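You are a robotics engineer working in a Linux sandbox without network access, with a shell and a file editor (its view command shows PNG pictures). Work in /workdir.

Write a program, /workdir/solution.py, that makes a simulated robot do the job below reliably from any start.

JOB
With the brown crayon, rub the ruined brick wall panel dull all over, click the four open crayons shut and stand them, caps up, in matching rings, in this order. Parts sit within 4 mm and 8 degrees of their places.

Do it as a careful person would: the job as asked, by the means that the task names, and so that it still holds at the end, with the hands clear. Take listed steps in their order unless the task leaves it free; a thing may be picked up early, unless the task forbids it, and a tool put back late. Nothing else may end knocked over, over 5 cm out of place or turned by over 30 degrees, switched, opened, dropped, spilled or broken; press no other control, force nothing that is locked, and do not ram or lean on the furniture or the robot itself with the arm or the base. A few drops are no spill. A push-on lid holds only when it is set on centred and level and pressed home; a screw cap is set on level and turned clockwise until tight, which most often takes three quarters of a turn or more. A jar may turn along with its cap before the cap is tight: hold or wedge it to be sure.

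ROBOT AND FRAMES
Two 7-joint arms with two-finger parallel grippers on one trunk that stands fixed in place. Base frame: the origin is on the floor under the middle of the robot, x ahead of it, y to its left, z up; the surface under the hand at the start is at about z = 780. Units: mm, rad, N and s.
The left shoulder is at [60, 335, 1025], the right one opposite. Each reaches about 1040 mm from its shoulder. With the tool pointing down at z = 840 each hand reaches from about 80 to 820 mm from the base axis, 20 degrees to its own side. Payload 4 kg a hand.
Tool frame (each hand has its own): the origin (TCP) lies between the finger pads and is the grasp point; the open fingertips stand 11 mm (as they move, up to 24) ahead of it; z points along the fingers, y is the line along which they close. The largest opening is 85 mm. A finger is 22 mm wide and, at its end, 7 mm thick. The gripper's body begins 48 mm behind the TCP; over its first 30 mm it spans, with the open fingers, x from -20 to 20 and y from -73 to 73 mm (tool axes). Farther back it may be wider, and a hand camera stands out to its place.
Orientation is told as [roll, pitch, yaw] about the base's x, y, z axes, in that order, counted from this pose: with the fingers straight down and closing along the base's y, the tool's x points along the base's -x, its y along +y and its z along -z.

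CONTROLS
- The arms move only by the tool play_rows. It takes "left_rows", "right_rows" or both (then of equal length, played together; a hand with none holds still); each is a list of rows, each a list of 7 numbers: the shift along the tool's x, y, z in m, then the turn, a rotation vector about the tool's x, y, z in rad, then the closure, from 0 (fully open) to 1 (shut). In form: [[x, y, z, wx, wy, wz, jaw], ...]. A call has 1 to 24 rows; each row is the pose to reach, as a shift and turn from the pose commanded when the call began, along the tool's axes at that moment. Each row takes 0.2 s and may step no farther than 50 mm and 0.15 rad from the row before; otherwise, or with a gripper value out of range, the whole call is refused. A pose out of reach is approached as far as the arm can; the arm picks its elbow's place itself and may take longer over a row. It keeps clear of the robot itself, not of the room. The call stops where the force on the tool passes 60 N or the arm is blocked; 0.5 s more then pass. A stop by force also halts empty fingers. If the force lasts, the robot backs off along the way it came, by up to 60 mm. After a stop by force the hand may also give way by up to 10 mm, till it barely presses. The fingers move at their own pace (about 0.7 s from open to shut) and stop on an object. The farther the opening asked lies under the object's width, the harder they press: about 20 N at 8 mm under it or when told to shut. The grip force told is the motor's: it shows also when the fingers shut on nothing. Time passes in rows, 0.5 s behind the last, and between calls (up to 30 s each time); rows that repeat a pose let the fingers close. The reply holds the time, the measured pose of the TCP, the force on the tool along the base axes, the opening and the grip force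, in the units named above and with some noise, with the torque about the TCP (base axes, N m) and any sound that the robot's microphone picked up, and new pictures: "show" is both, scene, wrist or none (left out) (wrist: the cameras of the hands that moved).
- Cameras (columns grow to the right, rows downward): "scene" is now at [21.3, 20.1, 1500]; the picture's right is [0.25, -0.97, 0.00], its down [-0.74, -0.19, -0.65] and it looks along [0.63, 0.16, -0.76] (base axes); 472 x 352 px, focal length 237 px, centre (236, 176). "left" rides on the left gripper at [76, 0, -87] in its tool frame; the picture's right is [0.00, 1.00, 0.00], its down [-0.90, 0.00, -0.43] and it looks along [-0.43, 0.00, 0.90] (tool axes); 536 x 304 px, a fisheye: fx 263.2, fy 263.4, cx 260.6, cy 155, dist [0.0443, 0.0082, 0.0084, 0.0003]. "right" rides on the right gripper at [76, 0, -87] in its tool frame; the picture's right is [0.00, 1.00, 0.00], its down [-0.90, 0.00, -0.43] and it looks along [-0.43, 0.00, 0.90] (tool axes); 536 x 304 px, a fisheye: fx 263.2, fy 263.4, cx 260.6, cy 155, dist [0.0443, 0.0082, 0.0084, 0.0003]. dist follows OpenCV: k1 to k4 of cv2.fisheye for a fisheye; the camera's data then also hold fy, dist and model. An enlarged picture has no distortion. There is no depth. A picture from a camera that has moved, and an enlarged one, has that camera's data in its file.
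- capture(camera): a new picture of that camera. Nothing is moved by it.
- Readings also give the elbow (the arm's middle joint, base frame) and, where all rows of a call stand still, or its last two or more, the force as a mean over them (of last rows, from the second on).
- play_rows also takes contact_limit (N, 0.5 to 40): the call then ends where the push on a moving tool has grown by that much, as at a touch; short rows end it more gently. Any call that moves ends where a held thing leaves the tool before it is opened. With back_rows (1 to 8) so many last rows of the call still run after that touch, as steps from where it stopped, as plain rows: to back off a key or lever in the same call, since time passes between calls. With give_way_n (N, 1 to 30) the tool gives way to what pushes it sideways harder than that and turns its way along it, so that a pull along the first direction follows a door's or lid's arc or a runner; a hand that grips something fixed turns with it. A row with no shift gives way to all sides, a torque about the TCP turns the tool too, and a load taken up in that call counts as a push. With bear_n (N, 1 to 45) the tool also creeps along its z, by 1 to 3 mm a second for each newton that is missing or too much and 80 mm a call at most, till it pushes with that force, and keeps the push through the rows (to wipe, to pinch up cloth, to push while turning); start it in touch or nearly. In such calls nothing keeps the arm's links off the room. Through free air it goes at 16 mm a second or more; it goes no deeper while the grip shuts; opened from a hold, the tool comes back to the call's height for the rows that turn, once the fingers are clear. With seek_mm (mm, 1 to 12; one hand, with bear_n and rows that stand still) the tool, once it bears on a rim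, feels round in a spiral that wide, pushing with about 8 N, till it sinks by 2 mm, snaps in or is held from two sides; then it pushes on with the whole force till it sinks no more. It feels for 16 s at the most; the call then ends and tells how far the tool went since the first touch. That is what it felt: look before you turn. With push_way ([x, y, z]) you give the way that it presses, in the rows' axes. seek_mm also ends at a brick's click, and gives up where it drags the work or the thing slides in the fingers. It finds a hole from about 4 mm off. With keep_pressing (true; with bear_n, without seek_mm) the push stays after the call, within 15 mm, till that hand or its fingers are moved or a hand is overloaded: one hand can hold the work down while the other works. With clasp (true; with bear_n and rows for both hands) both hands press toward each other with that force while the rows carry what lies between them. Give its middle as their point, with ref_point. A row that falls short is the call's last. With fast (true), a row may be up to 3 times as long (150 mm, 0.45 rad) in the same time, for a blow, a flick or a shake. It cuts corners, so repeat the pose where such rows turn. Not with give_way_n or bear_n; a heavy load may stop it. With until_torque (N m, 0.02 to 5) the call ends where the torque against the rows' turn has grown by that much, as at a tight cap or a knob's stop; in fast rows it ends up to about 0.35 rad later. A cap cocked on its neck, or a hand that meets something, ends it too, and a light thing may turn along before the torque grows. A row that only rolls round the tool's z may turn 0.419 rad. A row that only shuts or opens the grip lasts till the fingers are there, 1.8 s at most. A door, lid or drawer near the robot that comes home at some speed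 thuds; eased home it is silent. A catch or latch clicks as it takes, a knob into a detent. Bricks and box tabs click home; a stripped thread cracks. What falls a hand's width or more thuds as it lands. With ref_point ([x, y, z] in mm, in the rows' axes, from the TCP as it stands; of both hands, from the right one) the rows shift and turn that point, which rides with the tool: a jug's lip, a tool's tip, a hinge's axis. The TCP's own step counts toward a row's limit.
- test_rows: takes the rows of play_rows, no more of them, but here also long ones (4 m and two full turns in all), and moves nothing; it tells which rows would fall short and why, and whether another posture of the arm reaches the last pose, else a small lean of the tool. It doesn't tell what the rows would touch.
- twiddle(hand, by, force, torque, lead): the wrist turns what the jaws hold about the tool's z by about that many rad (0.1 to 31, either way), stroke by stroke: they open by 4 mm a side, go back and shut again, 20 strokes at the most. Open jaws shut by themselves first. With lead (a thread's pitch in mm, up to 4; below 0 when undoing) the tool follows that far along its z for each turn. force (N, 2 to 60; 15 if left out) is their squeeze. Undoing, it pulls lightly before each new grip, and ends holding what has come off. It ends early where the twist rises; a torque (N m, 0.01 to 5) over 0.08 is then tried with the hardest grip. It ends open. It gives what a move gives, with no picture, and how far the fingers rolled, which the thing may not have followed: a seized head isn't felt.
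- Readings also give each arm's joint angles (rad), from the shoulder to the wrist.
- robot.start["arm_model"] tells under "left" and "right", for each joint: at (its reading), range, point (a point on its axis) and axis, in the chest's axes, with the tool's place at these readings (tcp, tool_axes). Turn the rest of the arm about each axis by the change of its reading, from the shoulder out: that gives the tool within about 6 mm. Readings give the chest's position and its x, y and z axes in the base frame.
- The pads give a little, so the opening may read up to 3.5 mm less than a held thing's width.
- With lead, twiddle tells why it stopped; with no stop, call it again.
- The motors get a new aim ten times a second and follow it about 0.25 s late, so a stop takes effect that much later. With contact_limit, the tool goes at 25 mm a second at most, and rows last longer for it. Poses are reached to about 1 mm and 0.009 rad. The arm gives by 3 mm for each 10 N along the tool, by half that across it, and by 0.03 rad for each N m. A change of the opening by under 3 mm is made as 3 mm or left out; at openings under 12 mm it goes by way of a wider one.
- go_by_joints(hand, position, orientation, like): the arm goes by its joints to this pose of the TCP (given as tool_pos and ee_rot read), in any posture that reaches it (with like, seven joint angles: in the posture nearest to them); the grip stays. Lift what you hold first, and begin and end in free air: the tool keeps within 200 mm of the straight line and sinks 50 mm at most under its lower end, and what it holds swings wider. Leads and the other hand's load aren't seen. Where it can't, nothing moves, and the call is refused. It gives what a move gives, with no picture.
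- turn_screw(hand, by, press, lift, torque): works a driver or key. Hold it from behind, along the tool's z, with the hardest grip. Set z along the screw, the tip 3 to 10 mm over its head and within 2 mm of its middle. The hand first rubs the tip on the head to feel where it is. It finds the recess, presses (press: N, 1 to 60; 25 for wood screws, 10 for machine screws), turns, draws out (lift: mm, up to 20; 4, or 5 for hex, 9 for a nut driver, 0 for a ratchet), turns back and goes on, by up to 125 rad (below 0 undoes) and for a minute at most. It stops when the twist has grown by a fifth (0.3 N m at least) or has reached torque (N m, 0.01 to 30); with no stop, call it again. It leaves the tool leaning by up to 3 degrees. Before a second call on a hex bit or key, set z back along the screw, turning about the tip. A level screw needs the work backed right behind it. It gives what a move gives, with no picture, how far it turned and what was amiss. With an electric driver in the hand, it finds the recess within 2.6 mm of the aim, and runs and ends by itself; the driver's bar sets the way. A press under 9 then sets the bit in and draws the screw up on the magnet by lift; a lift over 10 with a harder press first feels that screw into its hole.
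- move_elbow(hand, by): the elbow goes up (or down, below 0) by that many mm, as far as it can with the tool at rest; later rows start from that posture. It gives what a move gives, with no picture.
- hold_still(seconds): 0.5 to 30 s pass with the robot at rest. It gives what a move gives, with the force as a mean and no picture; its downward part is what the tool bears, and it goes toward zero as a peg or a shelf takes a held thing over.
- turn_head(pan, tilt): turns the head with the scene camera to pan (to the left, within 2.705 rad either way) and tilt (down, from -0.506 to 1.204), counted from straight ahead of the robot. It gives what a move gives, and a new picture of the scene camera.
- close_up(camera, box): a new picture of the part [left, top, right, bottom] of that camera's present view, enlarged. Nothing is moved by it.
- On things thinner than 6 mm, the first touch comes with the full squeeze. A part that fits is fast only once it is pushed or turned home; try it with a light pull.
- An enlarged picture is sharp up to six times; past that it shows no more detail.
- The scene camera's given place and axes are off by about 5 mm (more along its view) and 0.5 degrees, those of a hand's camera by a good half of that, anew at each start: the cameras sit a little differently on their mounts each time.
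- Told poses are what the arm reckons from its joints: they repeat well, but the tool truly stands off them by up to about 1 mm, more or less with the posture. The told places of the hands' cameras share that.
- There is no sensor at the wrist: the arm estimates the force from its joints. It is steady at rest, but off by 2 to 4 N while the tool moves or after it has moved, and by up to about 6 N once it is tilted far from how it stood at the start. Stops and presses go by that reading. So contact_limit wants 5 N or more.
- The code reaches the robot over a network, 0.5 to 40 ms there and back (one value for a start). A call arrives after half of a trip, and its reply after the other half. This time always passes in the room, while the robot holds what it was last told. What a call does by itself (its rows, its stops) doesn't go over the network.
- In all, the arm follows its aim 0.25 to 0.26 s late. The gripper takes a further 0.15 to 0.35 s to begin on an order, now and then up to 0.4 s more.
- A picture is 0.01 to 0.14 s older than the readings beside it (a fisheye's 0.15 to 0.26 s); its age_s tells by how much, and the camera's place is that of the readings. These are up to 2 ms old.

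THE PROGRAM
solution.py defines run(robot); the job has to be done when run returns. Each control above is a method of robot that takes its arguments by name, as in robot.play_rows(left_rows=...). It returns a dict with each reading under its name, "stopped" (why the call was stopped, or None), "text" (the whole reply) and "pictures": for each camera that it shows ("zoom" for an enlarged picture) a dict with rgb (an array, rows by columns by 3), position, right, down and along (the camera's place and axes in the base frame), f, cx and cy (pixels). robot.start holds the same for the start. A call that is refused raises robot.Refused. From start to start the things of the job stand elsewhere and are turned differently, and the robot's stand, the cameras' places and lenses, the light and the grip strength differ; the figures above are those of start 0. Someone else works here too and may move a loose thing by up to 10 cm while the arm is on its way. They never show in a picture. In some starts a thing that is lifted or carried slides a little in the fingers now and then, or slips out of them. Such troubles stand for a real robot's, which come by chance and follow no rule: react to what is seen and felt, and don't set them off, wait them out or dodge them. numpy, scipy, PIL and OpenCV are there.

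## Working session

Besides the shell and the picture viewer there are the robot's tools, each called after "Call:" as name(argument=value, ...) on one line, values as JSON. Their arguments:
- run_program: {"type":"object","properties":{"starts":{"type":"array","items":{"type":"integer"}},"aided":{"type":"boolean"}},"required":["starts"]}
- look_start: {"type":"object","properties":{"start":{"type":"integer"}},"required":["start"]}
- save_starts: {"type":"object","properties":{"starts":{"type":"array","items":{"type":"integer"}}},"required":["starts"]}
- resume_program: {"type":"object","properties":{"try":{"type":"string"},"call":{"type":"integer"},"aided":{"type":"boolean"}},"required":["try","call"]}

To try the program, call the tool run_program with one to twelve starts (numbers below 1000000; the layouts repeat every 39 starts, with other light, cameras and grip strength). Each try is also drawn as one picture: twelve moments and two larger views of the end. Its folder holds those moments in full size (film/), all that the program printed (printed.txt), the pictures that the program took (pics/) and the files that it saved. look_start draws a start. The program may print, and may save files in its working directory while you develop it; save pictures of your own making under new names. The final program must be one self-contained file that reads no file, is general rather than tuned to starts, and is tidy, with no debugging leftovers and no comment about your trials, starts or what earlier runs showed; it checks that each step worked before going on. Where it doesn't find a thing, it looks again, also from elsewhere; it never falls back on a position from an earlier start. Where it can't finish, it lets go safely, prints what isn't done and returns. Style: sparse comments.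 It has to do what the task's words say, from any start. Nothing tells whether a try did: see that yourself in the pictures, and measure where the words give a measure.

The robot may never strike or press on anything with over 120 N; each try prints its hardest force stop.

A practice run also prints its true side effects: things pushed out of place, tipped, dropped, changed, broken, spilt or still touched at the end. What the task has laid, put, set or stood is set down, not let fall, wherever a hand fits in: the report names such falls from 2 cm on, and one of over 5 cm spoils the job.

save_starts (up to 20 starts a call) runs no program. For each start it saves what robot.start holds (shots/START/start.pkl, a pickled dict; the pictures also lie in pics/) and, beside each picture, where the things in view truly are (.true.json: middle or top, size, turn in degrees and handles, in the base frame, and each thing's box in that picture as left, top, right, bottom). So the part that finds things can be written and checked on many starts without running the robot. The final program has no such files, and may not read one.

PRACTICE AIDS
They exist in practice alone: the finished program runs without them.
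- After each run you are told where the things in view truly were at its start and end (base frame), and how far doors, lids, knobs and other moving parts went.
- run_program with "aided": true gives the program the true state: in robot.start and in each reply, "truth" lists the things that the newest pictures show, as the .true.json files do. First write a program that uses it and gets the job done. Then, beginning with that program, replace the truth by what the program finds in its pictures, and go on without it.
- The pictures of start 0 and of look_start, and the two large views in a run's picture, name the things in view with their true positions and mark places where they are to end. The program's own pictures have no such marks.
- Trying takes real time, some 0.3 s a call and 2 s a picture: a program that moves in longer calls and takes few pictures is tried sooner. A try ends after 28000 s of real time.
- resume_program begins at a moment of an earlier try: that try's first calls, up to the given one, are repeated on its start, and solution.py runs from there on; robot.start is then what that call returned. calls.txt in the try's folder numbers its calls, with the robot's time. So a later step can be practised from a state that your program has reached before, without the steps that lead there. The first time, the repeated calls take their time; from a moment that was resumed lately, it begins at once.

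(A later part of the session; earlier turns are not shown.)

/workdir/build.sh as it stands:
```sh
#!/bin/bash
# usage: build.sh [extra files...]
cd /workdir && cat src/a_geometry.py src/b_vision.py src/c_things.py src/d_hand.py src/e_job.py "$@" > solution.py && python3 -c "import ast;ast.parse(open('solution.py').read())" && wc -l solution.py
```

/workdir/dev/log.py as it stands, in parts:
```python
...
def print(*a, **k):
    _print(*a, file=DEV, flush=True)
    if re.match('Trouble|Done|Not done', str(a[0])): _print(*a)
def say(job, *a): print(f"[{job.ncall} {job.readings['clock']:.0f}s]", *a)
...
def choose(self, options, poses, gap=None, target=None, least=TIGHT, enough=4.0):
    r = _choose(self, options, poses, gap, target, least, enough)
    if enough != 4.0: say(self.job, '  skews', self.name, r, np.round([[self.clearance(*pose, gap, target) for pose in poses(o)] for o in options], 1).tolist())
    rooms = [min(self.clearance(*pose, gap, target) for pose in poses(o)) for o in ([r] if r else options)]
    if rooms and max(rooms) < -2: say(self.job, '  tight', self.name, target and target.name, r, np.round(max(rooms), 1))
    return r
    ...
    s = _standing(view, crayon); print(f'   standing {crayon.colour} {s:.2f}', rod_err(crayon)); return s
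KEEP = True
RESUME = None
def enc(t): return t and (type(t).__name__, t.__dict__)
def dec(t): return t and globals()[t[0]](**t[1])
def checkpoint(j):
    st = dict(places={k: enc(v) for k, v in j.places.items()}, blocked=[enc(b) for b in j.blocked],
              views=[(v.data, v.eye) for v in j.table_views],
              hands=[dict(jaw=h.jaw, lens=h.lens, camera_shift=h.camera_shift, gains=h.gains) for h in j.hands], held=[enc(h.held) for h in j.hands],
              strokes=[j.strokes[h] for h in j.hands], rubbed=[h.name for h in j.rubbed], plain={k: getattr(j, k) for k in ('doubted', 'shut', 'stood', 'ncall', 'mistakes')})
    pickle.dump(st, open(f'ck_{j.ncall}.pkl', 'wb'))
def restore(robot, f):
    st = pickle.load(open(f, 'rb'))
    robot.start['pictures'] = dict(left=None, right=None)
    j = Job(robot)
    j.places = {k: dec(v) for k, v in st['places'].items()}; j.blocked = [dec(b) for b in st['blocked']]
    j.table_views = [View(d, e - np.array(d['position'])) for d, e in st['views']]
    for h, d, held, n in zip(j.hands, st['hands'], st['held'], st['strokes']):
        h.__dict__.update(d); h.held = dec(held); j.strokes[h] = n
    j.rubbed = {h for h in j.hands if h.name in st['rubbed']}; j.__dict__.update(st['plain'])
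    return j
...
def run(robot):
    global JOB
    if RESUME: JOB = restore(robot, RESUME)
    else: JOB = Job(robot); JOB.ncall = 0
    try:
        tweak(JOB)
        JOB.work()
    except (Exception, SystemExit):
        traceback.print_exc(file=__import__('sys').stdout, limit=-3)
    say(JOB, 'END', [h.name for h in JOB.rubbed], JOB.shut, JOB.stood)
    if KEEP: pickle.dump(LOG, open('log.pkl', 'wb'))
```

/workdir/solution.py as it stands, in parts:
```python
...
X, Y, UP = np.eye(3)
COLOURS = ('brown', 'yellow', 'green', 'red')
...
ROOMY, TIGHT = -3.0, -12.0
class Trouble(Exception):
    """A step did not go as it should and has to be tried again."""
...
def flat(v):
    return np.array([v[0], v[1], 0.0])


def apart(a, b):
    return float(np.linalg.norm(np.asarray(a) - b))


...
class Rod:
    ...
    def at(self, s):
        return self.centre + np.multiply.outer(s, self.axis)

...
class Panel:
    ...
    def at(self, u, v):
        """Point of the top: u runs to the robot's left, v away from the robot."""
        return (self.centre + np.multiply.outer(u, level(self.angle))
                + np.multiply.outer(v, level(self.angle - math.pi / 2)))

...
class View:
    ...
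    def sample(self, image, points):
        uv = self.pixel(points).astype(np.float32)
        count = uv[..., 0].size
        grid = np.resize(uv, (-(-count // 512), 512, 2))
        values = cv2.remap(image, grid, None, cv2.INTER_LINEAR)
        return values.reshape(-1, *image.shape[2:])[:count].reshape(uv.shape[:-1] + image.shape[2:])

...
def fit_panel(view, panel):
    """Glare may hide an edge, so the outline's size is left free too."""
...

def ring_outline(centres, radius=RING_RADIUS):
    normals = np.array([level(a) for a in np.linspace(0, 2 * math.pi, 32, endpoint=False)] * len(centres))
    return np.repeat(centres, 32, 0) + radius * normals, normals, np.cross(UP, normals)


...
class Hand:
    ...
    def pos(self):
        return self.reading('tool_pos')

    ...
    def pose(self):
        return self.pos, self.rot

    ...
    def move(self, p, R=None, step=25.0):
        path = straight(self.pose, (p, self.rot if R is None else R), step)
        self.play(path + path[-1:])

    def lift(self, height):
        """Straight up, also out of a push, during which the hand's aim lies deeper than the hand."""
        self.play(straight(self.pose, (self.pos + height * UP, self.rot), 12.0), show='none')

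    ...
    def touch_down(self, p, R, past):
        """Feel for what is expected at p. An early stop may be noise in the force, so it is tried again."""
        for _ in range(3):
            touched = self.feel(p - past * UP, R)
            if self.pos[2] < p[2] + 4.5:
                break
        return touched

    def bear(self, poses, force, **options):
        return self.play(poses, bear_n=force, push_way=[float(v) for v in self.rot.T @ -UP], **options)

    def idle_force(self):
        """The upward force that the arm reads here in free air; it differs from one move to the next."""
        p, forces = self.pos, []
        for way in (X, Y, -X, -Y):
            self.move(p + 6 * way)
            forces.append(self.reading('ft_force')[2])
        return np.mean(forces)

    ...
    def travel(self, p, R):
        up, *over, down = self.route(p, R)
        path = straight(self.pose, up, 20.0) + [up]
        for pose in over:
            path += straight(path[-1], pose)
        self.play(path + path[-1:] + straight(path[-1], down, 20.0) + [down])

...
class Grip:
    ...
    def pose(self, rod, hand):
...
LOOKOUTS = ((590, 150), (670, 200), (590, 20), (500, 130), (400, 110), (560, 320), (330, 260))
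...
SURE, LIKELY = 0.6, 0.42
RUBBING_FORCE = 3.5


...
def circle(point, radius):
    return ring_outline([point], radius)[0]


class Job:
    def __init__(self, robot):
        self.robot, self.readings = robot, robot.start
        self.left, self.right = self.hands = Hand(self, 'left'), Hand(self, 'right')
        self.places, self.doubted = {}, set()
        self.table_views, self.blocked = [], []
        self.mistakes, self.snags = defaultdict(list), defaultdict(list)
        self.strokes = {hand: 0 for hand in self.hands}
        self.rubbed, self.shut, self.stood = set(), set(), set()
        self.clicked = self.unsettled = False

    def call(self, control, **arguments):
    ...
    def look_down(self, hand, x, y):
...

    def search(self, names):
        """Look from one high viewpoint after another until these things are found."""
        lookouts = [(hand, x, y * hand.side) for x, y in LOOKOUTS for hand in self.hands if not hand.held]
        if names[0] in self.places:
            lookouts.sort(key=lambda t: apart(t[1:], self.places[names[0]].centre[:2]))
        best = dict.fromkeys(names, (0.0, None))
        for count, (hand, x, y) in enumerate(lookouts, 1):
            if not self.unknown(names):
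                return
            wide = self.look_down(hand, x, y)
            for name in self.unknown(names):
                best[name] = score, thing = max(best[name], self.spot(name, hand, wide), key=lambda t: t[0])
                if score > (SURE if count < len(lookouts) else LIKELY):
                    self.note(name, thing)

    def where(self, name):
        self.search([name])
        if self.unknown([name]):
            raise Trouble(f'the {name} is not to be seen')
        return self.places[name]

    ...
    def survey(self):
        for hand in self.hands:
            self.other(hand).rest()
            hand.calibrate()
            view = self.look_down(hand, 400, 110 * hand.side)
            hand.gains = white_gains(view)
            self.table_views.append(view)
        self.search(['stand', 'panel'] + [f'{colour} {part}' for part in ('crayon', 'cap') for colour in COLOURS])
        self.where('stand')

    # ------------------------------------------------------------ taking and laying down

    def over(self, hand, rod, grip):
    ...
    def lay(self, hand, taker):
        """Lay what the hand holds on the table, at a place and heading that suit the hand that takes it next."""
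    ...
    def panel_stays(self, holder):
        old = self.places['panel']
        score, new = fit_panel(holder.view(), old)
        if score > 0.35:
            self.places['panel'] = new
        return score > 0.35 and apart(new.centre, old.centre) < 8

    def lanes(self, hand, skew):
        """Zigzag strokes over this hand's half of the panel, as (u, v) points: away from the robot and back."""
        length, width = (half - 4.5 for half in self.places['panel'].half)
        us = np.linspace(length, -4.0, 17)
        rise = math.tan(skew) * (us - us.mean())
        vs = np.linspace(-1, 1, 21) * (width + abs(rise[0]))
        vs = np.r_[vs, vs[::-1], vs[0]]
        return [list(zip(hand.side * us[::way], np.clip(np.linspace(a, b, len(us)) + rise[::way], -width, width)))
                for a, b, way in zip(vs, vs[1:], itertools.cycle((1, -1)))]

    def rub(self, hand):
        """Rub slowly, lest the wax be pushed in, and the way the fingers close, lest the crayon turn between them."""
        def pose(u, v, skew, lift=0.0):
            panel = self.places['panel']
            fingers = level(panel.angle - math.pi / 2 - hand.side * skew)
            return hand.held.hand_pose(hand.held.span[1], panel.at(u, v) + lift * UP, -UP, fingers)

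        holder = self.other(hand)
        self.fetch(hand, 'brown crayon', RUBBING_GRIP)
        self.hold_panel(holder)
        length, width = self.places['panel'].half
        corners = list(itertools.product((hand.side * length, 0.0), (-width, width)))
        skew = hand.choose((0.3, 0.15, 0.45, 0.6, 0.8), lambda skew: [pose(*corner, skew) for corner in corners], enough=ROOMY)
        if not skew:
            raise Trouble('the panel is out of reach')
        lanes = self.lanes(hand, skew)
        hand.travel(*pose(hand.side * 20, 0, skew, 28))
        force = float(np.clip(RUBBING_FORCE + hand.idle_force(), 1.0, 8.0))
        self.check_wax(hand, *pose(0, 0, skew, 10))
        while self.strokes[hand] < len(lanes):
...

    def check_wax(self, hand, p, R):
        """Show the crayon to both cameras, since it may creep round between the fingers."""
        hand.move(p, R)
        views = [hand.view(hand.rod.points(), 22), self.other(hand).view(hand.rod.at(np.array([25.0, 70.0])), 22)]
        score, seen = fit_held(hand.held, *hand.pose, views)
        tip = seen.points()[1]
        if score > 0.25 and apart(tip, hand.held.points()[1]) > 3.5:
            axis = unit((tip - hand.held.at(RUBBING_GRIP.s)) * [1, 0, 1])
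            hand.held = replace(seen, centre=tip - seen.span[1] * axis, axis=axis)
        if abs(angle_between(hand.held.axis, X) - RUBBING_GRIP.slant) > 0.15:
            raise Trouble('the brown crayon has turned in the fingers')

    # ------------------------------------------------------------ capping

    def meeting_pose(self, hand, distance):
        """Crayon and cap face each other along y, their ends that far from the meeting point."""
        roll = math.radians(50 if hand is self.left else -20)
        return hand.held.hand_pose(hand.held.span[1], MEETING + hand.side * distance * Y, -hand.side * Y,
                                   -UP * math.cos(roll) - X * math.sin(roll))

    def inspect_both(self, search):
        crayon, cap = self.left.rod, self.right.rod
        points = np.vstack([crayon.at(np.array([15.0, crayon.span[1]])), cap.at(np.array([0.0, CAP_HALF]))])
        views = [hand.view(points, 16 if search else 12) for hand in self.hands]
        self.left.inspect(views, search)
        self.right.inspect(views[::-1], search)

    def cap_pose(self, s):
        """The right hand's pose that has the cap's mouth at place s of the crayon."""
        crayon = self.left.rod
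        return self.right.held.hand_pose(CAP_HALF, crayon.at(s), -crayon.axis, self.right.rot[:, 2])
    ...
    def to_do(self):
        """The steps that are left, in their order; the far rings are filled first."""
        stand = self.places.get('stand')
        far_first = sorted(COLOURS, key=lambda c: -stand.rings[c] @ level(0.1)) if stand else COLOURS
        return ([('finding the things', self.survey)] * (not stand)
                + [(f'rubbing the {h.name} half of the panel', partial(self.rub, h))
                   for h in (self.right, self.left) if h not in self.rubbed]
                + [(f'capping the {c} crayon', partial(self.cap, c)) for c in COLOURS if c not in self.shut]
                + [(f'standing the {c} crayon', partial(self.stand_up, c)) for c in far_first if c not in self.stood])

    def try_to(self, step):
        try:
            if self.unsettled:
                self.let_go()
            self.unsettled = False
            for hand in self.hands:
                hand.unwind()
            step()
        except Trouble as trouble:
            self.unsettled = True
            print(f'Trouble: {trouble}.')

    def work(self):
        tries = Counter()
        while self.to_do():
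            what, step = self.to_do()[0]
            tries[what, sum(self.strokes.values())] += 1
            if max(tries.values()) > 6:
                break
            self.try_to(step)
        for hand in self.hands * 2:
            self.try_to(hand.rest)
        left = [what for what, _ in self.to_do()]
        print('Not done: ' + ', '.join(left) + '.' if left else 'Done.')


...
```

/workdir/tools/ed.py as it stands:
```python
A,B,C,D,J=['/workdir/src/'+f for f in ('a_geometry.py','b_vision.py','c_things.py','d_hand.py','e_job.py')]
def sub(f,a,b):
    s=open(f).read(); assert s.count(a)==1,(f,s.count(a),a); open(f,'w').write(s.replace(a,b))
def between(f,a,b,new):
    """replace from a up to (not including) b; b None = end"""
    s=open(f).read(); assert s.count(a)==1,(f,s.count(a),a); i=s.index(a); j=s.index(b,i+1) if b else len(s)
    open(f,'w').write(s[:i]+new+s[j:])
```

```bash
cd /workdir; cat > /tmp/e.py <<'E'
exec(open('/workdir/tools/ed.py').read())
sub(C,'def ring_outline(centres','''def redness(view, panel):
    """How much redder than green each patch of the panel is; brown wax makes it less so."""
    u, v = np.meshgrid(*(np.linspace(-h + 5, h - 5, 100) for h in panel.half))
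    patches = view.sample(view.rgb, panel.at(u, v)).reshape(5, 20, 5, 20, 3).mean((1, 3)) + 0.01
    return np.log(patches[..., 0] / patches[..., 1])


def ring_outline(centres''')
sub(J,"""        self.strokes = {hand: 0 for hand in self.hands}
        self.rubbed, self.shut, self.stood = set(), set(), set()
        self.clicked = self.unsettled = False
""","""        self.sweeps, self.sweeps_wanted = Counter(), SWEEPS
        self.fresh = self.viewpoint = None
        self.shut, self.stood = set(), set()
        self.dull = self.clicked = self.unsettled = False
""")
sub(J,"RUBBING_FORCE = 3.5\n","RUBBING_FORCE, RIM, SWEEPS = 3.5, 4.5, 3\n")
sub(J,'''    def search(self, names):
        """Look from one high viewpoint after another until these things are found."""
        lookouts = [(hand, x, y * hand.side) for x, y in LOOKOUTS for hand in self.hands if not hand.held]
        if names[0] in self.places:
            lookouts.sort(key=lambda t: apart(t[1:], self.places[names[0]].centre[:2]))
''','''    def lookouts(self, name):
        """High viewpoints of the free hands, those nearest to where the thing was last seen first."""
        lookouts = [(hand, x, y * hand.side) for x, y in LOOKOUTS for hand in self.hands if not hand.held]
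        if name in self.places:
            lookouts.sort(key=lambda t: apart(t[1:], self.places[name].centre[:2]))
        return lookouts

    def search(self, names):
        """Look from one viewpoint after another until these things are found."""
        lookouts = self.lookouts(names[0])
''')
sub(J,"""        self.where('stand')

""","""        self.where('stand')
        self.fresh = self.panel_redness()

""")
between(J,"    def lanes(self, hand, skew):","    def rub(self, hand):",'''    def lanes(self, hand, skew):
        """Zigzag strokes over this hand's half of the panel, as (u, v) points; each sweep lies between the others."""
        length, width = (half - RIM for half in self.places['panel'].half)
        us = np.linspace(length, -4.0, 17)
        rise = math.tan(skew) * (us - us.mean())
        vs = np.linspace(-1, 1, 23) * (width + abs(rise[0]) + 4) + 4 * (self.sweeps[hand] % 3 - 1)
        return [list(zip(hand.side * us[::way], np.clip(np.linspace(a, b, len(us)) + rise[::way], -width, width)))
                for a, b, way in zip(vs, vs[1:], itertools.cycle((1, -1)))]

''')
between(J,"        length, width = self.places['panel'].half\n        corners","    def check_wax",'''        length, width = (half - RIM for half in self.places['panel'].half)
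        corners = list(itertools.product((hand.side * length, -4.0 * hand.side), (-width, width)))
        skew = hand.choose((0.3, 0.15, 0.45, 0.6, 0.8), lambda skew: [pose(*c, skew) for c in corners], enough=ROOMY)
        if not skew:
            raise Trouble('the panel is out of reach')
        hand.travel(*pose(hand.side * 20, 0, skew, 28))
        force = float(np.clip(RUBBING_FORCE + hand.idle_force(), 1.0, 8.0))
        self.check_wax(hand, *pose(0, 0, skew, 10))
        while self.sweeps[hand] < self.sweeps_wanted:
            lanes = self.lanes(hand, skew)
            hand.move(*pose(*lanes[0][0], skew, 10))
            if not hand.touch_down(*pose(*lanes[0][0], skew), 24):
                raise Trouble('the crayon did not meet the panel')
            start = hand.pos[2]
            for lane in lanes:
                height = hand.pos[2]
                hand.bear([(flat(p) + height * UP, R) for p, R in (pose(u, v, skew) for u, v in lane)], force)
                if abs(hand.pos[2] - start) > 4:
                    raise Trouble('the crayon gave way on the panel')
            hand.lift(16)
            if not self.panel_stays(holder):
                raise Trouble('the panel has moved')
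            self.check_wax(hand, *pose(0, 0, skew, 10))
            self.sweeps[hand] += 1
        holder.lift(45)
        self.lay(hand, self.left)

''')
sub(J,"""            raise Trouble('the brown crayon has turned in the fingers')
""","""            raise Trouble('the brown crayon has turned in the fingers')

    def panel_redness(self):
        \"\"\"Always from the same viewpoint, so that before and after can be compared.\"\"\"
        panel = self.where('panel')
        hand, x, y = self.viewpoint = self.viewpoint or self.lookouts('panel')[0]
        self.look_down(hand, x, y)
        view = hand.view(circle(panel.centre, 100), 0)
        score, panel = fit_panel(view, panel)
        if score < 0.35:
            self.doubted.add('panel')
            raise Trouble('the panel has moved')
        return redness(view, panel)

    def check_panel(self):
        \"\"\"A panel that does not look dull gets a second coat.\"\"\"
        self.dull = np.mean(self.fresh - self.panel_redness() > 0.02) > 0.75
        if not self.dull:
            self.sweeps_wanted += SWEEPS
""")
between(J,"        return ([('finding the things'","    def try_to",'''        steps = [('finding the things', self.survey)] if self.fresh is None else []
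        if not self.dull and self.sweeps_wanted <= 2 * SWEEPS:
            steps += [(f'rubbing the {hand.name} half of the panel', partial(self.rub, hand))
                      for hand in (self.right, self.left) if self.sweeps[hand] < self.sweeps_wanted]
            steps += [('checking the panel', self.check_panel)]
        steps += [(f'capping the {c} crayon', partial(self.cap, c)) for c in COLOURS if c not in self.shut]
        return steps + [(f'standing the {c} crayon', partial(self.stand_up, c)) for c in far_first if c not in self.stood]

''')
sub(J,"tries[what, sum(self.strokes.values())] += 1","tries[what, self.sweeps.total()] += 1")
sub(J,"""        left = [what for what, _ in self.to_do()]
        print('Not done: ' + ', '.join(left) + '.' if left else 'Done.')""","""        undone = ['dulling the panel all over'] * (not self.dull) + [what for what, _ in self.to_do()]
        print('Not done: ' + ', '.join(undone) + '.' if undone else 'Done.')""")
L='/workdir/dev/log.py'
sub(L,"strokes=[j.strokes[h] for h in j.hands], rubbed=[h.name for h in j.rubbed], plain={k: getattr(j, k) for k in ('doubted',","strokes=[j.sweeps[h] for h in j.hands], vp=j.viewpoint and (j.viewpoint[0].name, *j.viewpoint[1:]), plain={k: getattr(j, k) for k in ('fresh', 'dull', 'sweeps_wanted', 'doubted',")
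sub(L,"j.strokes[h] = n","j.sweeps[h] = n")
sub(L,"j.rubbed = {h for h in j.hands if h.name in st['rubbed']}; ","j.viewpoint = st['vp'] and (getattr(j, st['vp'][0]), *st['vp'][1:]); ")
sub(L,"[h.name for h in JOB.rubbed]","JOB.dull")
sub(L,"KEEP = True\n","KEEP = True\nwrap(Job, 'panel_redness', lambda j, r: say(j, 'redness', j.viewpoint[0].name, j.viewpoint[1:], np.round(100 * (r if j.fresh is None else j.fresh - r)).astype(int).tolist()))\n")
E
python3 /tmp/e.py; python3 --version; ./build.sh dev/log.py; python3 -c "import ast;ast.parse(open('solution.py').read())"; python3 -m pyflakes solution.py 2>&1 | head
```

```text
Python 3.13.15
1775 solution.py
python3.13: No module named pyflakes
```

```bash
cd /workdir; ls; cat build.sh; wc -l src/*.py dev/*.py; cat src/e_job.py
```

```text
bak
build.sh
dev
pics
runs
shots
solution.py
src
start0
tools
view
#!/bin/bash
# usage: build.sh [extra files...]
cd /workdir && cat src/a_geometry.py src/b_vision.py src/c_things.py src/d_hand.py src/e_job.py "$@" > solution.py && python3 -c "import ast;ast.parse(open('solution.py').read())" && wc -l solution.py
   167 src/a_geometry.py
   411 src/b_vision.py
   107 src/c_things.py
   241 src/d_hand.py
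   672 src/e_job.py
    94 dev/base.py
    28 dev/d1.py
    27 dev/dbg.py
    23 dev/drop.py
    21 dev/e1.py
    43 dev/e2.py
    56 dev/e3.py
    59 dev/e4.py
    75 dev/e5.py
    42 dev/e6.py
    14 dev/e7.py
    41 dev/e8.py
    36 dev/exp_wax.py
    29 dev/exp_wax2.py
    32 dev/exp_wax3.py
   177 dev/log.py
     3 dev/rubonly.py
  2398 total


# ---------------------------------------------------------------- the job

@dataclass
class Grip:
    """Take a rod at its place s, with that end (1: tip, -1: knob) ahead and the hand slanted or rolled."""
    s: float
    slant: float = 0.0
    ahead: int = 1
    roll: float = 0.0

    def pose(self, rod, hand):
        outward = bearing(rod.centre - hand.shoulder)
        if rod.upright:
            axis = np.array([0.64, 0.0, 0.768])
            held = replace(rod, centre=14.0 * UP + 8.2 * axis, axis=axis)
            return held.hand_pose(0.0, rod.centre, rod.axis, level(outward + hand.side * (1.2 + self.roll)))
        sin, cos = math.sin(self.slant), math.cos(self.slant)
        lowest = np.array([-11.0 if self.slant else 0.0, 0.0, FINGERTIP])
        axis = self.ahead * np.array([cos, 0.0, sin])
        held = replace(rod, centre=lowest + 6.0 * np.array([sin, 0.0, -cos]) - self.s * axis, axis=axis)
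        across = np.cross(UP, rod.axis)
        across *= np.sign(across @ level(outward))
        return held.hand_pose(0.0, rod.centre, rod.axis, math.tan(self.roll) * across - UP)

    def variants(self, rod):
        return [replace(self, roll=roll) for roll in (0.0, -0.4, 0.4, -0.85)] if rod.upright else [self]


def moving_grips(rod):
    """Any grip that will do to carry the rod; a rolled hand reaches farther."""
    if rod.upright:
        return [Grip(0.0, roll=roll) for roll in (0.0, -0.4, 0.4, -0.85, 0.9, 1.4)]
    aside = 12.0 if rod.kind == 'cap' else 28.0
    return [Grip(s, 0.0, ahead, roll) for s in (0.0, -aside, aside)
            for roll in (0.0, 0.1, 0.17, 0.24, 0.32, 0.42) for ahead in (1, -1)]


RUBBING_GRIP = Grip(17.0, math.radians(45))
CAPPING_GRIP = Grip(8.0)
CAP_GRIP = Grip(-8.0)
STANDING_GRIP = Grip(14.0, math.radians(45), -1)
MEETING = np.array([400.0, -70.0, 835.0])
LOOKOUTS = ((590, 150), (670, 200), (590, 20), (500, 130), (400, 110), (560, 320), (330, 260))
SIZES = {'panel': 115, 'stand': 80, 'crayon': 95, 'cap': 45}
SURE, LIKELY = 0.6, 0.42
RUBBING_FORCE, RIM, SWEEPS = 3.5, 4.5, 3


def around(point, reach):
    return point[0] - reach, point[0] + reach, point[1] - reach, point[1] + reach


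def circle(point, radius):
    return ring_outline([point], radius)[0]


class Job:
    def __init__(self, robot):
        self.robot, self.readings = robot, robot.start
        self.left, self.right = self.hands = Hand(self, 'left'), Hand(self, 'right')
        self.places, self.doubted = {}, set()
        self.table_views, self.blocked = [], []
        self.mistakes, self.snags = defaultdict(list), defaultdict(list)
        self.sweeps, self.sweeps_wanted = Counter(), SWEEPS
        self.fresh = self.viewpoint = None
        self.shut, self.stood = set(), set()
        self.dull = self.clicked = self.unsettled = False

    def call(self, control, **arguments):
        try:
            reply = getattr(self.robot, control)(**arguments)
        except self.robot.Refused as refusal:
            raise Trouble(f'{control} was refused: {refusal}') from None
        if 'left_tool_pos' in reply:
            self.readings = reply
        for sound in re.findall('snap|click|pop', str(reply.get('heard'))):
            self.clicked = sound != 'pop'
        return reply

    def other(self, hand):
        return self.left if hand is self.right else self.right

    def rods(self):
        return [thing for thing in self.places.values() if isinstance(thing, Rod)]

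    def lose(self, rod):
        self.places[rod.name] = replace(rod, centre=flat(rod.centre) + MAT * UP, axis=level(bearing(rod.axis)))
        self.doubted.add(rod.name)

    def check_holds(self):
        for hand in self.hands:
            if hand.held and hand.gap < 9:
                rod, hand.held = hand.rod, None
                self.lose(rod)
                raise Trouble(f'the {rod.name} slipped out of the fingers')

    def obstacles(self, target=None):
        """Upright cylinders (place, radius, top) around the things."""
        found = [(point, RADIUS, point[2] + (0.0 if rod.upright else RADIUS))
                 for rod in self.rods() if rod is not target for point in rod.points(7)]
        stand = self.places.get('stand')
        if stand:
            found += [(ring, 34.0, STAND_TOP) for ring in stand.rings.values()]
            found += [(stand.rings[colour], RADIUS, STAND_TOP + 100) for colour in self.stood]
        return found

    # ------------------------------------------------------------ finding things

    def find(self, name, view, area):
        """Candidates for the thing in this view, the best first, each with its score."""
        if name in ('panel', 'stand'):
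            found = (find_panel if name == 'panel' else find_stand)(view, area)
        else:
            colour, part = name.split()
            odds = {'cap': 1.0} if part == 'cap' else {'shut': 1.0, 'open': 0.72} if colour in self.shut else {'open': 1.0}
            found = [(score * odds[kind], rod) for kind in odds
                     for score, rod in find_rods(view, area, colour, kind, self.places.get('panel'))
                     if not self.taken(rod, view.eye)]
        return sorted(((score * self.trust(name, thing.centre), thing) for score, thing in found), key=lambda t: -t[0])

    def trust(self, name, point):
        """Lower where the thing was thought to be before, and was not."""
        return (1.0, 0.75, 0.6)[min(2, sum(apart(point, wrong) < 15 for wrong in self.mistakes[name]))]

    def doubt(self, name):
        self.mistakes[name].append(self.places[name].centre)
        self.doubted.add(name)

    def taken(self, rod, eye):
        """Whether the stand fills that place in the picture or, for a cap, its crayon does."""
        stand, crayon = self.places.get('stand'), self.places.get(rod.colour + ' crayon')
        # The stand's reflection in the mat looks like a brown cap.
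        heights = np.linspace(2 * MAT - STAND_TOP if rod.name == 'brown cap' else MAT, STAND_TOP, 9)
        sight = rod.centre + np.outer(heights - rod.centre[2], eye - rod.centre) / (eye[2] - rod.centre[2])
        if stand and np.linalg.norm((sight - stand.centre)[:, :2], axis=1).min() < 58:
            return True
        return rod.kind == 'cap' and crayon and crayon.name not in self.doubted and rod.distance(crayon) < 8

    def look_down(self, hand, x, y):
        self.other(hand).rest()
        p = np.array([x, y, 1070.0])
        R = pointing_down(hand.side * max(0.0, hand.side * bearing(p - hand.shoulder) + 0.3))
        hand.jaw = 0.0
        hand.travel(p, R)
        hand.move(hand.pos)
        return hand.view()

    def judge(self, name, hand, point):
        """The best candidate in an enlarged view of that place."""
        size = SIZES[name.split()[-1]]
        return next(iter(self.find(name, hand.view(circle(point, size), 0), around(point, size))), (0.0, None))

    def spot(self, name, hand, wide):
        """Take candidates from a wide view and judge each in an enlarged one. Returns the best."""
        hint = self.places.get(name) or self.places.get('panel')
        found = [(score - (0.001 * max(0.0, apart(thing.centre, hint.centre) - 220) if hint else 0), thing.centre)
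                 for score, thing in self.find(name, wide, BENCH)]
        tried, best = [], (0.0, None)
        for score, point in sorted(found, key=lambda t: -t[0]):
            steep = angle_between(wide.eye - point, UP) < 0.72
            if score > 0.3 and steep and len(tried) < 3 and best[0] < SURE and all(apart(point, p) > 30 for p in tried):
                tried.append(point)
                best = max(best, self.judge(name, hand, point), key=lambda t: t[0])
        return best

    def note(self, name, thing):
        self.places[name] = thing
        self.doubted.discard(name)
        if isinstance(thing, Rod) and thing.kind == 'open' and thing.colour in self.shut:
            self.shut.remove(thing.colour)

    def unknown(self, names):
        return [name for name in names if name not in self.places or name in self.doubted]

    def lookouts(self, name):
        """High viewpoints of the free hands, those nearest to where the thing was last seen first."""
        lookouts = [(hand, x, y * hand.side) for x, y in LOOKOUTS for hand in self.hands if not hand.held]
        if name in self.places:
            lookouts.sort(key=lambda t: apart(t[1:], self.places[name].centre[:2]))
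        return lookouts

    def search(self, names):
        """Look from one viewpoint after another until these things are found."""
        lookouts = self.lookouts(names[0])
        best = dict.fromkeys(names, (0.0, None))
        for count, (hand, x, y) in enumerate(lookouts, 1):
            if not self.unknown(names):
                return
            wide = self.look_down(hand, x, y)
            for name in self.unknown(names):
                best[name] = score, thing = max(best[name], self.spot(name, hand, wide), key=lambda t: t[0])
                if score > (SURE if count < len(lookouts) else LIKELY):
                    self.note(name, thing)

    def where(self, name):
        self.search([name])
        if self.unknown([name]):
            raise Trouble(f'the {name} is not to be seen')
        return self.places[name]

    def look_again(self, hand, name):
        """A near look at a thing from where the hand is. Tells whether it has kept its place."""
        old = self.places[name]
        score, new = self.judge(name, hand, old.centre)
        if score > LIKELY and apart(new.centre, old.centre) < 12:
            self.note(name, new)
            return not isinstance(new, Rod) or (new.axis @ old.axis > 0.96 and new.kind == old.kind)
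        self.doubt(name)
        if score < SURE:
            score, new = self.spot(name, hand, hand.view())
        if score > SURE:
            self.note(name, new)
        return False

    def survey(self):
        for hand in self.hands:
            self.other(hand).rest()
            hand.calibrate()
            view = self.look_down(hand, 400, 110 * hand.side)
            hand.gains = white_gains(view)
            self.table_views.append(view)
        self.search(['stand', 'panel'] + [f'{colour} {part}' for part in ('crayon', 'cap') for colour in COLOURS])
        self.where('stand')
        self.fresh = self.panel_redness()

    # ------------------------------------------------------------ taking and laying down

    def over(self, hand, rod, grip):
        """Where to look at the rod from before taking it; a standing cap shows best from above."""
        R = grip.pose(rod, hand)[1]
        return hand.hover(rod.points().mean(0), pointing_down(yaw_and_lean(R)[0]) if rod.upright else R)

    def first_grip(self, hand, rod, grips, least):
        def poses(grip):
            p, R = grip.pose(rod, hand)
            return [self.over(hand, rod, grip), (p, R), (p - 6 * UP, R)]

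        self.other(hand).rest()
        untried = [grip for grip in grips if sum(apart(rod.at(grip.s), snag) < 8 for snag in self.snags[rod.name]) < 2]
        return hand.choose(untried, poses, 30, rod, least)

    def take(self, hand, name, grips, least):
        """Pick the thing up with the first grip that is in reach and has that much room; False if there is none."""
        for _ in range(4):
            rod = self.where(name)
            grip = self.first_grip(hand, rod, grips(rod), least)
            if not grip:
                return False
            hand.jaw = 0.0
            hand.travel(*self.over(hand, rod, grip))
            hand.move(hand.pos)
            if self.look_again(hand, name):
                self.close_on(hand, self.places[name], grip)
                return True
        raise Trouble(f'the {name} does not lie still')

    def close_on(self, hand, rod, grip):
        p, R = grip.pose(rod, hand)
        back = -30 * R[:, 2] if rod.upright else 20 * UP
        hand.set_gap(36 if rod.upright else 30)
        if rod.upright:
            hand.move(p + back + 35 * UP, R)
        hand.move(p + back, R)
        hand.settle(p + back, R, 1.0)
        if rod.upright:
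            hand.touch_down(p, R, 0)
        else:
            hand.touch_down(p, R, 9)
            if grip.roll:
                hand.set_gap(20)
                hand.touch_down(p, R, 9)
            hand.move(hand.pos + 1.0 * UP)
        if apart(hand.pos, p) < 10:
            hand.set_gap(0)
        if not 11 < hand.gap < 18:
            self.snags[rod.name].append(rod.at(grip.s))
            if len(self.snags[rod.name]) % 3 == 0:
                self.doubt(rod.name)
            hand.set_gap(max(hand.gap, 30))
            hand.move(hand.pos + 2 * back)
            raise Trouble(f'the fingers did not get round the {rod.name}')
        p, R = hand.pose
        held = rod.carried(R.T, -R.T @ p)
        hand.held = replace(held, centre=held.centre * [1, 0, 1], axis=unit(held.axis * [1, 0, 1]))
        del self.places[rod.name]
        self.mistakes[rod.name], self.snags[rod.name] = [], []
        hand.move(p + 25 * UP, step=12.0)

    def free_place(self, rod, wish, axis):
        """The nearest place to wish on bare table, with room for the fingers."""
        along, across = np.meshgrid(np.arange(rod.span[0] - 12, rod.span[1] + 13, 4), np.arange(-28, 29, 4))
        patch = along.reshape(-1, 1) * axis + across.reshape(-1, 1) * np.cross(UP, axis)
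        grid = itertools.product(range(330, 431, 10), range(-300, 371, 10))
        for x, y in sorted(grid, key=lambda t: math.hypot(2 * (t[0] - wish[0]), t[1] - wish[1])):
            place = replace(rod, centre=np.array([x, y, TABLE + RADIUS]), axis=axis)
            if (all(place.distance(other) > 44 for other in self.rods() + self.blocked)
                    and any(view.bare(patch + [x, y, TABLE]) for view in self.table_views)):
                return place
        raise Trouble('there is no free place on the table')

    def lay(self, hand, taker):
        """Lay what the hand holds on the table, at a place and heading that suit the hand that takes it next."""
        wish, heading = (370, 50 if taker is self.left else -130), math.pi
        if hand.held.kind == 'shut':
            wish, heading = (370, 240 if hand is self.left else 50), math.pi / 4
        self.other(hand).rest()
< truncated lines 347-393 >
...nd's end of the panel."""
        def pose(option):
            v, heading, lean = option
            panel = self.places['panel']
            fingers = math.sin(lean) * level(panel.angle - math.pi / 2 - hand.side * heading) - math.cos(lean) * UP
            R = frame(np.cross(np.cross(fingers, UP), fingers), fingers)
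            return panel.at(hand.side * (panel.half[0] - 12), v) - R @ [-11, 0, FINGERTIP], R

        for _ in range(5):
            panel = self.where('panel')
            self.other(hand).rest()
            hand.jaw = 0.0
            options = list(itertools.product((0.0, -30.0, 30.0), (1.35, 1.05, 0.75, 1.65), (0.8, 0.65)))
            option = hand.choose(options, lambda option: [hand.hover(panel.centre, pose(option)[1], 250), pose(option)], 0)
            if not option:
                raise Trouble('there is no room to hold the panel')
            hand.travel(*hand.hover(panel.centre, pose(option)[1], 250))
            hand.move(hand.pos)
            if not self.look_again(hand, 'panel'):
                continue
            p, R = pose(option)
            hand.set_gap(0)
            hand.travel(p + 14 * UP, R)
            if hand.touch_down(p, R, 10) and abs(hand.pos[2] - p[2]) < 4.5:
                hand.bear([hand.pose] * 5, 15.0, keep_pressing=True)
                if self.panel_stays(hand):
                    return
            hand.lift(45)
        raise Trouble('the panel could not be held down')

    def panel_stays(self, holder):
        old = self.places['panel']
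        score, new = fit_panel(holder.view(), old)
        if score > 0.35:
            self.places['panel'] = new
        return score > 0.35 and apart(new.centre, old.centre) < 8

    def lanes(self, hand, skew):
        """Zigzag strokes over this hand's half of the panel, as (u, v) points; each sweep lies between the others."""
        length, width = (half - RIM for half in self.places['panel'].half)
        us = np.linspace(length, -4.0, 17)
        rise = math.tan(skew) * (us - us.mean())
        vs = np.linspace(-1, 1, 23) * (width + abs(rise[0]) + 4) + 4 * (self.sweeps[hand] % 3 - 1)
        return [list(zip(hand.side * us[::way], np.clip(np.linspace(a, b, len(us)) + rise[::way], -width, width)))
                for a, b, way in zip(vs, vs[1:], itertools.cycle((1, -1)))]

    def rub(self, hand):
        """Rub slowly, lest the wax be pushed in, and the way the fingers close, lest the crayon turn between them."""
        def pose(u, v, skew, lift=0.0):
            panel = self.places['panel']
            fingers = level(panel.angle - math.pi / 2 - hand.side * skew)
            return hand.held.hand_pose(hand.held.span[1], panel.at(u, v) + lift * UP, -UP, fingers)

        holder = self.other(hand)
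        self.fetch(hand, 'brown crayon', RUBBING_GRIP)
        self.hold_panel(holder)
        length, width = (half - RIM for half in self.places['panel'].half)
        corners = list(itertools.product((hand.side * length, -4.0 * hand.side), (-width, width)))
        skew = hand.choose((0.3, 0.15, 0.45, 0.6, 0.8), lambda skew: [pose(*c, skew) for c in corners], enough=ROOMY)
        if not skew:
            raise Trouble('the panel is out of reach')
        hand.travel(*pose(hand.side * 20, 0, skew, 28))
        force = float(np.clip(RUBBING_FORCE + hand.idle_force(), 1.0, 8.0))
        self.check_wax(hand, *pose(0, 0, skew, 10))
        while self.sweeps[hand] < self.sweeps_wanted:
            lanes = self.lanes(hand, skew)
            hand.move(*pose(*lanes[0][0], skew, 10))
            if not hand.touch_down(*pose(*lanes[0][0], skew), 24):
                raise Trouble('the crayon did not meet the panel')
            start = hand.pos[2]
            for lane in lanes:
                height = hand.pos[2]
                hand.bear([(flat(p) + height * UP, R) for p, R in (pose(u, v, skew) for u, v in lane)], force)
                if abs(hand.pos[2] - start) > 4:
                    raise Trouble('the crayon gave way on the panel')
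            hand.lift(16)
            if not self.panel_stays(holder):
                raise Trouble('the panel has moved')
            self.check_wax(hand, *pose(0, 0, skew, 10))
            self.sweeps[hand] += 1
        holder.lift(45)
        self.lay(hand, self.left)

    def check_wax(self, hand, p, R):
        """Show the crayon to both cameras, since it may creep round between the fingers."""
        hand.move(p, R)
        views = [hand.view(hand.rod.points(), 22), self.other(hand).view(hand.rod.at(np.array([25.0, 70.0])), 22)]
        score, seen = fit_held(hand.held, *hand.pose, views)
        tip = seen.points()[1]
        if score > 0.25 and apart(tip, hand.held.points()[1]) > 3.5:
            axis = unit((tip - hand.held.at(RUBBING_GRIP.s)) * [1, 0, 1])
            hand.held = replace(seen, centre=tip - seen.span[1] * axis, axis=axis)
        if abs(angle_between(hand.held.axis, X) - RUBBING_GRIP.slant) > 0.15:
            raise Trouble('the brown crayon has turned in the fingers')

    def panel_redness(self):
        """Always from the same viewpoint, so that before and after can be compared."""
        panel = self.where('panel')
        hand, x, y = self.viewpoint = self.viewpoint or self.lookouts('panel')[0]
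        self.look_down(hand, x, y)
        view = hand.view(circle(panel.centre, 100), 0)
        score, panel = fit_panel(view, panel)
        if score < 0.35:
            self.doubted.add('panel')
            raise Trouble('the panel has moved')
        return redness(view, panel)

    def check_panel(self):
        """A panel that does not look dull gets a second coat."""
        self.dull = np.mean(self.fresh - self.panel_redness() > 0.02) > 0.75
        if not self.dull:
            self.sweeps_wanted += SWEEPS

    # ------------------------------------------------------------ capping

    def meeting_pose(self, hand, distance):
        """Crayon and cap face each other along y, their ends that far from the meeting point."""
        roll = math.radians(50 if hand is self.left else -20)
        return hand.held.hand_pose(hand.held.span[1], MEETING + hand.side * distance * Y, -hand.side * Y,
                                   -UP * math.cos(roll) - X * math.sin(roll))

    def inspect_both(self, search):
        crayon, cap = self.left.rod, self.right.rod
        points = np.vstack([crayon.at(np.array([15.0, crayon.span[1]])), cap.at(np.array([0.0, CAP_HALF]))])
        views = [hand.view(points, 16 if search else 12) for hand in self.hands]
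        self.left.inspect(views, search)
        self.right.inspect(views[::-1], search)

    def cap_pose(self, s):
        """The right hand's pose that has the cap's mouth at place s of the crayon."""
        crayon = self.left.rod
        return self.right.held.hand_pose(CAP_HALF, crayon.at(s), -crayon.axis, self.right.rot[:, 2])

    def mouth(self):
        crayon = self.left.rod
        return (self.right.rod.at(CAP_HALF) - crayon.centre) @ crayon.axis

    def cap(self, colour):
        left, right = self.hands
        self.bring_within_reach(left, colour + ' crayon', CAPPING_GRIP)
        self.fetch(right, colour + ' cap', CAP_GRIP)
        self.fetch(left, colour + ' crayon', CAPPING_GRIP)
        tip = left.held.span[1]
        left.travel(*self.meeting_pose(left, 0))
        right.travel(*self.meeting_pose(right, 70))
        right.move(*self.meeting_pose(right, 30))
        for hand in self.hands:
            hand.inspect()
        if (PAD_MIDDLE - left.held.centre) @ left.held.axis > 20 or (PAD_MIDDLE - right.held.centre) @ right.held.axis > 8:
            raise Trouble('too little of the crayon or cap stands out of the fingers')
        left.move(*self.meeting_pose(left, 0))
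        for _ in range(3):
            self.line_up(tip)
            if self.push_cap_home():
                break
            for _ in range(2):
                right.move(*self.cap_pose(tip + 11), 8.0)
        else:
            raise Trouble(f'the {colour} cap did not click')
        self.shut.add(colour)
        left.held, right.held = replace(left.held, kind='shut'), None
        right.set_gap(20)
        right.set_gap(34)
        right.move(right.pos - 25 * right.rot[:, 2] - 20 * Y + 25 * UP)
        self.lay(left, left)

    def line_up(self, tip):
        """Bring the cap's mouth before the wax, until both cameras see it in line."""
        for k in range(4):
            self.right.settle(*self.cap_pose(tip + (6 if k else 11)))
            self.inspect_both(k == 0)
            if k and apart(self.right.pos, self.cap_pose(self.mouth())[0]) < 1.2:
                break
        self.right.settle(*self.cap_pose(tip + 3), 0.3)

    def push_cap_home(self):
        right, self.clicked = self.right, False
        for s in (46.0, SHOULDER - 2):
            if right.feel(*self.cap_pose(s), 6.0):
                break
        for limit in (13.0, 19.0):
            if not self.clicked and self.mouth() < SHOULDER + 9:
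                right.feel(right.pos + 2.2 * limit * right.rod.axis, right.rot, limit)
        return self.clicked

    # ------------------------------------------------------------ standing

    def watch(self, ring):
        """Have the right hand look at the ring from the side, across the left hand's line of sight."""
        def pose(option):
            heading, lean = option
            R = turn(0.45 * X - lean * Y) @ pointing_down(0.0)
            return ring + 200 * UP - 245 * level(heading) - R @ CAMERA, R

        hand = self.right
        hand.jaw = 0.8
        option = hand.choose([(1.25, 0.1), (1.15, 0.25), (1.0, 0.4), (0.9, 0.55)], lambda option: [pose(option)])
        if not option:
            raise Trouble('the stand is out of reach')
        hand.travel(*pose(option))
        hand.move(hand.pos)

    def see_ring(self, colour, views):
        rings = self.places['stand'].rings
        scores, points = zip(*(fit_ring(view, rings[colour], colour) for view in views))
        if min(scores) < 0.5:
            self.doubted.add('stand')
            raise Trouble(f'the {colour} ring is not where it was')
        rings[colour] = cross_sights(views, points) if len(views) > 1 else points[0]
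        return rings[colour]

    def lower_crayon(self, p, R):
        """From the pose p, R at the ring's mouth down to its floor. A crayon caught half way is stirred free."""
        hand = self.left
        hand.settle(p + 3 * UP, R)
        for _ in range(4):
            hand.feel(p - 52 * UP, R)
            depth = p[2] - hand.pos[2]
            if not 6 < depth < 30:
                return depth >= 30
            free = p + (3 - depth) * UP
            hand.play([(q, R) for q in [free, *circle(free, 2.0)[::3], free, free]])
        return False

    def stand_up(self, colour):
        def pose(lift, fingers):
            return hand.held.hand_pose(KNOB_END, ring + lift * UP, UP, fingers)

        hand = self.left
        ring = self.where('stand').rings[colour]
        self.fetch(hand, colour + ' crayon', STANDING_GRIP)
        if colour not in self.shut:
            raise Trouble(f'the {colour} crayon has lost its cap')
        ways = [level(a) for a in (0.1, 0.35, -0.15)]
        fingers = next((way for way in ways if hand.reaches(pose(25, way), pose(-45, way))), None)
        if fingers is None:
            raise Trouble('the stand is out of reach')
        self.watch(ring)
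        ring = self.see_ring(colour, [self.right.view(circle(ring, 18), 14)])
        hand.travel(*pose(24, fingers))
        for aside in (0.0, -1.5, 1.5):
            for k in range(4):
                points = np.vstack([circle(ring, 18), hand.rod.at(np.array([KNOB_END, 10.0]))])
                views = [h.view(points, 14) for h in self.hands]
                ring = self.see_ring(colour, views)
                hand.inspect(views, k == 0)
                if k and apart(hand.pos[:2], pose(0, fingers)[0][:2]) < 2:
                    break
                hand.settle(*pose(14, fingers))
            p, R = pose(0, fingers)
            if self.lower_crayon(p + aside * Y, R):
                break
            hand.move(flat(hand.pos) + (p[2] + 20) * UP)
        else:
            raise Trouble(f'the {colour} crayon did not go into its ring')
        hand.move(hand.pos + 0.8 * UP)
        crayon, hand.held = hand.rod, None
        self.stood.add(colour)
        hand.set_gap(19)
        hand.set_gap(28)
        hand.move(hand.pos - 50 * hand.rot[:, 2] - 30 * fingers, step=12.0)
        if standing_likeness(self.right.view(crayon.at(np.array([-20.0, 75.0])), 20), crayon) < 0.3:
            self.stood.remove(colour)
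            self.lose(crayon)
            raise Trouble(f'the {colour} crayon does not stand in its ring')

    # ------------------------------------------------------------ the whole

    def let_go(self):
        """Back both hands off and lay down whatever they hold."""
        if self.left.held and self.right.held and self.left.rod.distance(self.right.rod) < 12:
            self.right.move(self.right.pos - 45 * self.right.rod.axis, step=8.0)
        for hand in self.hands:
            hand.lift(35)
        for hand in self.hands:
            if hand.held:
                self.lay(hand, hand)

    def to_do(self):
        """The steps that are left, in their order; the far rings are filled first."""
        stand = self.places.get('stand')
        far_first = sorted(COLOURS, key=lambda c: -stand.rings[c] @ level(0.1)) if stand else COLOURS
        steps = [('finding the things', self.survey)] if self.fresh is None else []
        if not self.dull and self.sweeps_wanted <= 2 * SWEEPS:
            steps += [(f'rubbing the {hand.name} half of the panel', partial(self.rub, hand))
                      for hand in (self.right, self.left) if self.sweeps[hand] < self.sweeps_wanted]
            steps += [('checking the panel', self.check_panel)]
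        steps += [(f'capping the {c} crayon', partial(self.cap, c)) for c in COLOURS if c not in self.shut]
        return steps + [(f'standing the {c} crayon', partial(self.stand_up, c)) for c in far_first if c not in self.stood]

    def try_to(self, step):
        try:
            if self.unsettled:
                self.let_go()
            self.unsettled = False
            for hand in self.hands:
                hand.unwind()
            step()
        except Trouble as trouble:
            self.unsettled = True
            print(f'Trouble: {trouble}.')

    def work(self):
        tries = Counter()
        while self.to_do():
            what, step = self.to_do()[0]
            tries[what, self.sweeps.total()] += 1
            if max(tries.values()) > 6:
                break
            self.try_to(step)
        for hand in self.hands * 2:
            self.try_to(hand.rest)
        undone = ['dulling the panel all over'] * (not self.dull) + [what for what, _ in self.to_do()]
        print('Not done: ' + ', '.join(undone) + '.' if undone else 'Done.')


def run(robot):
    Job(robot).work()
```

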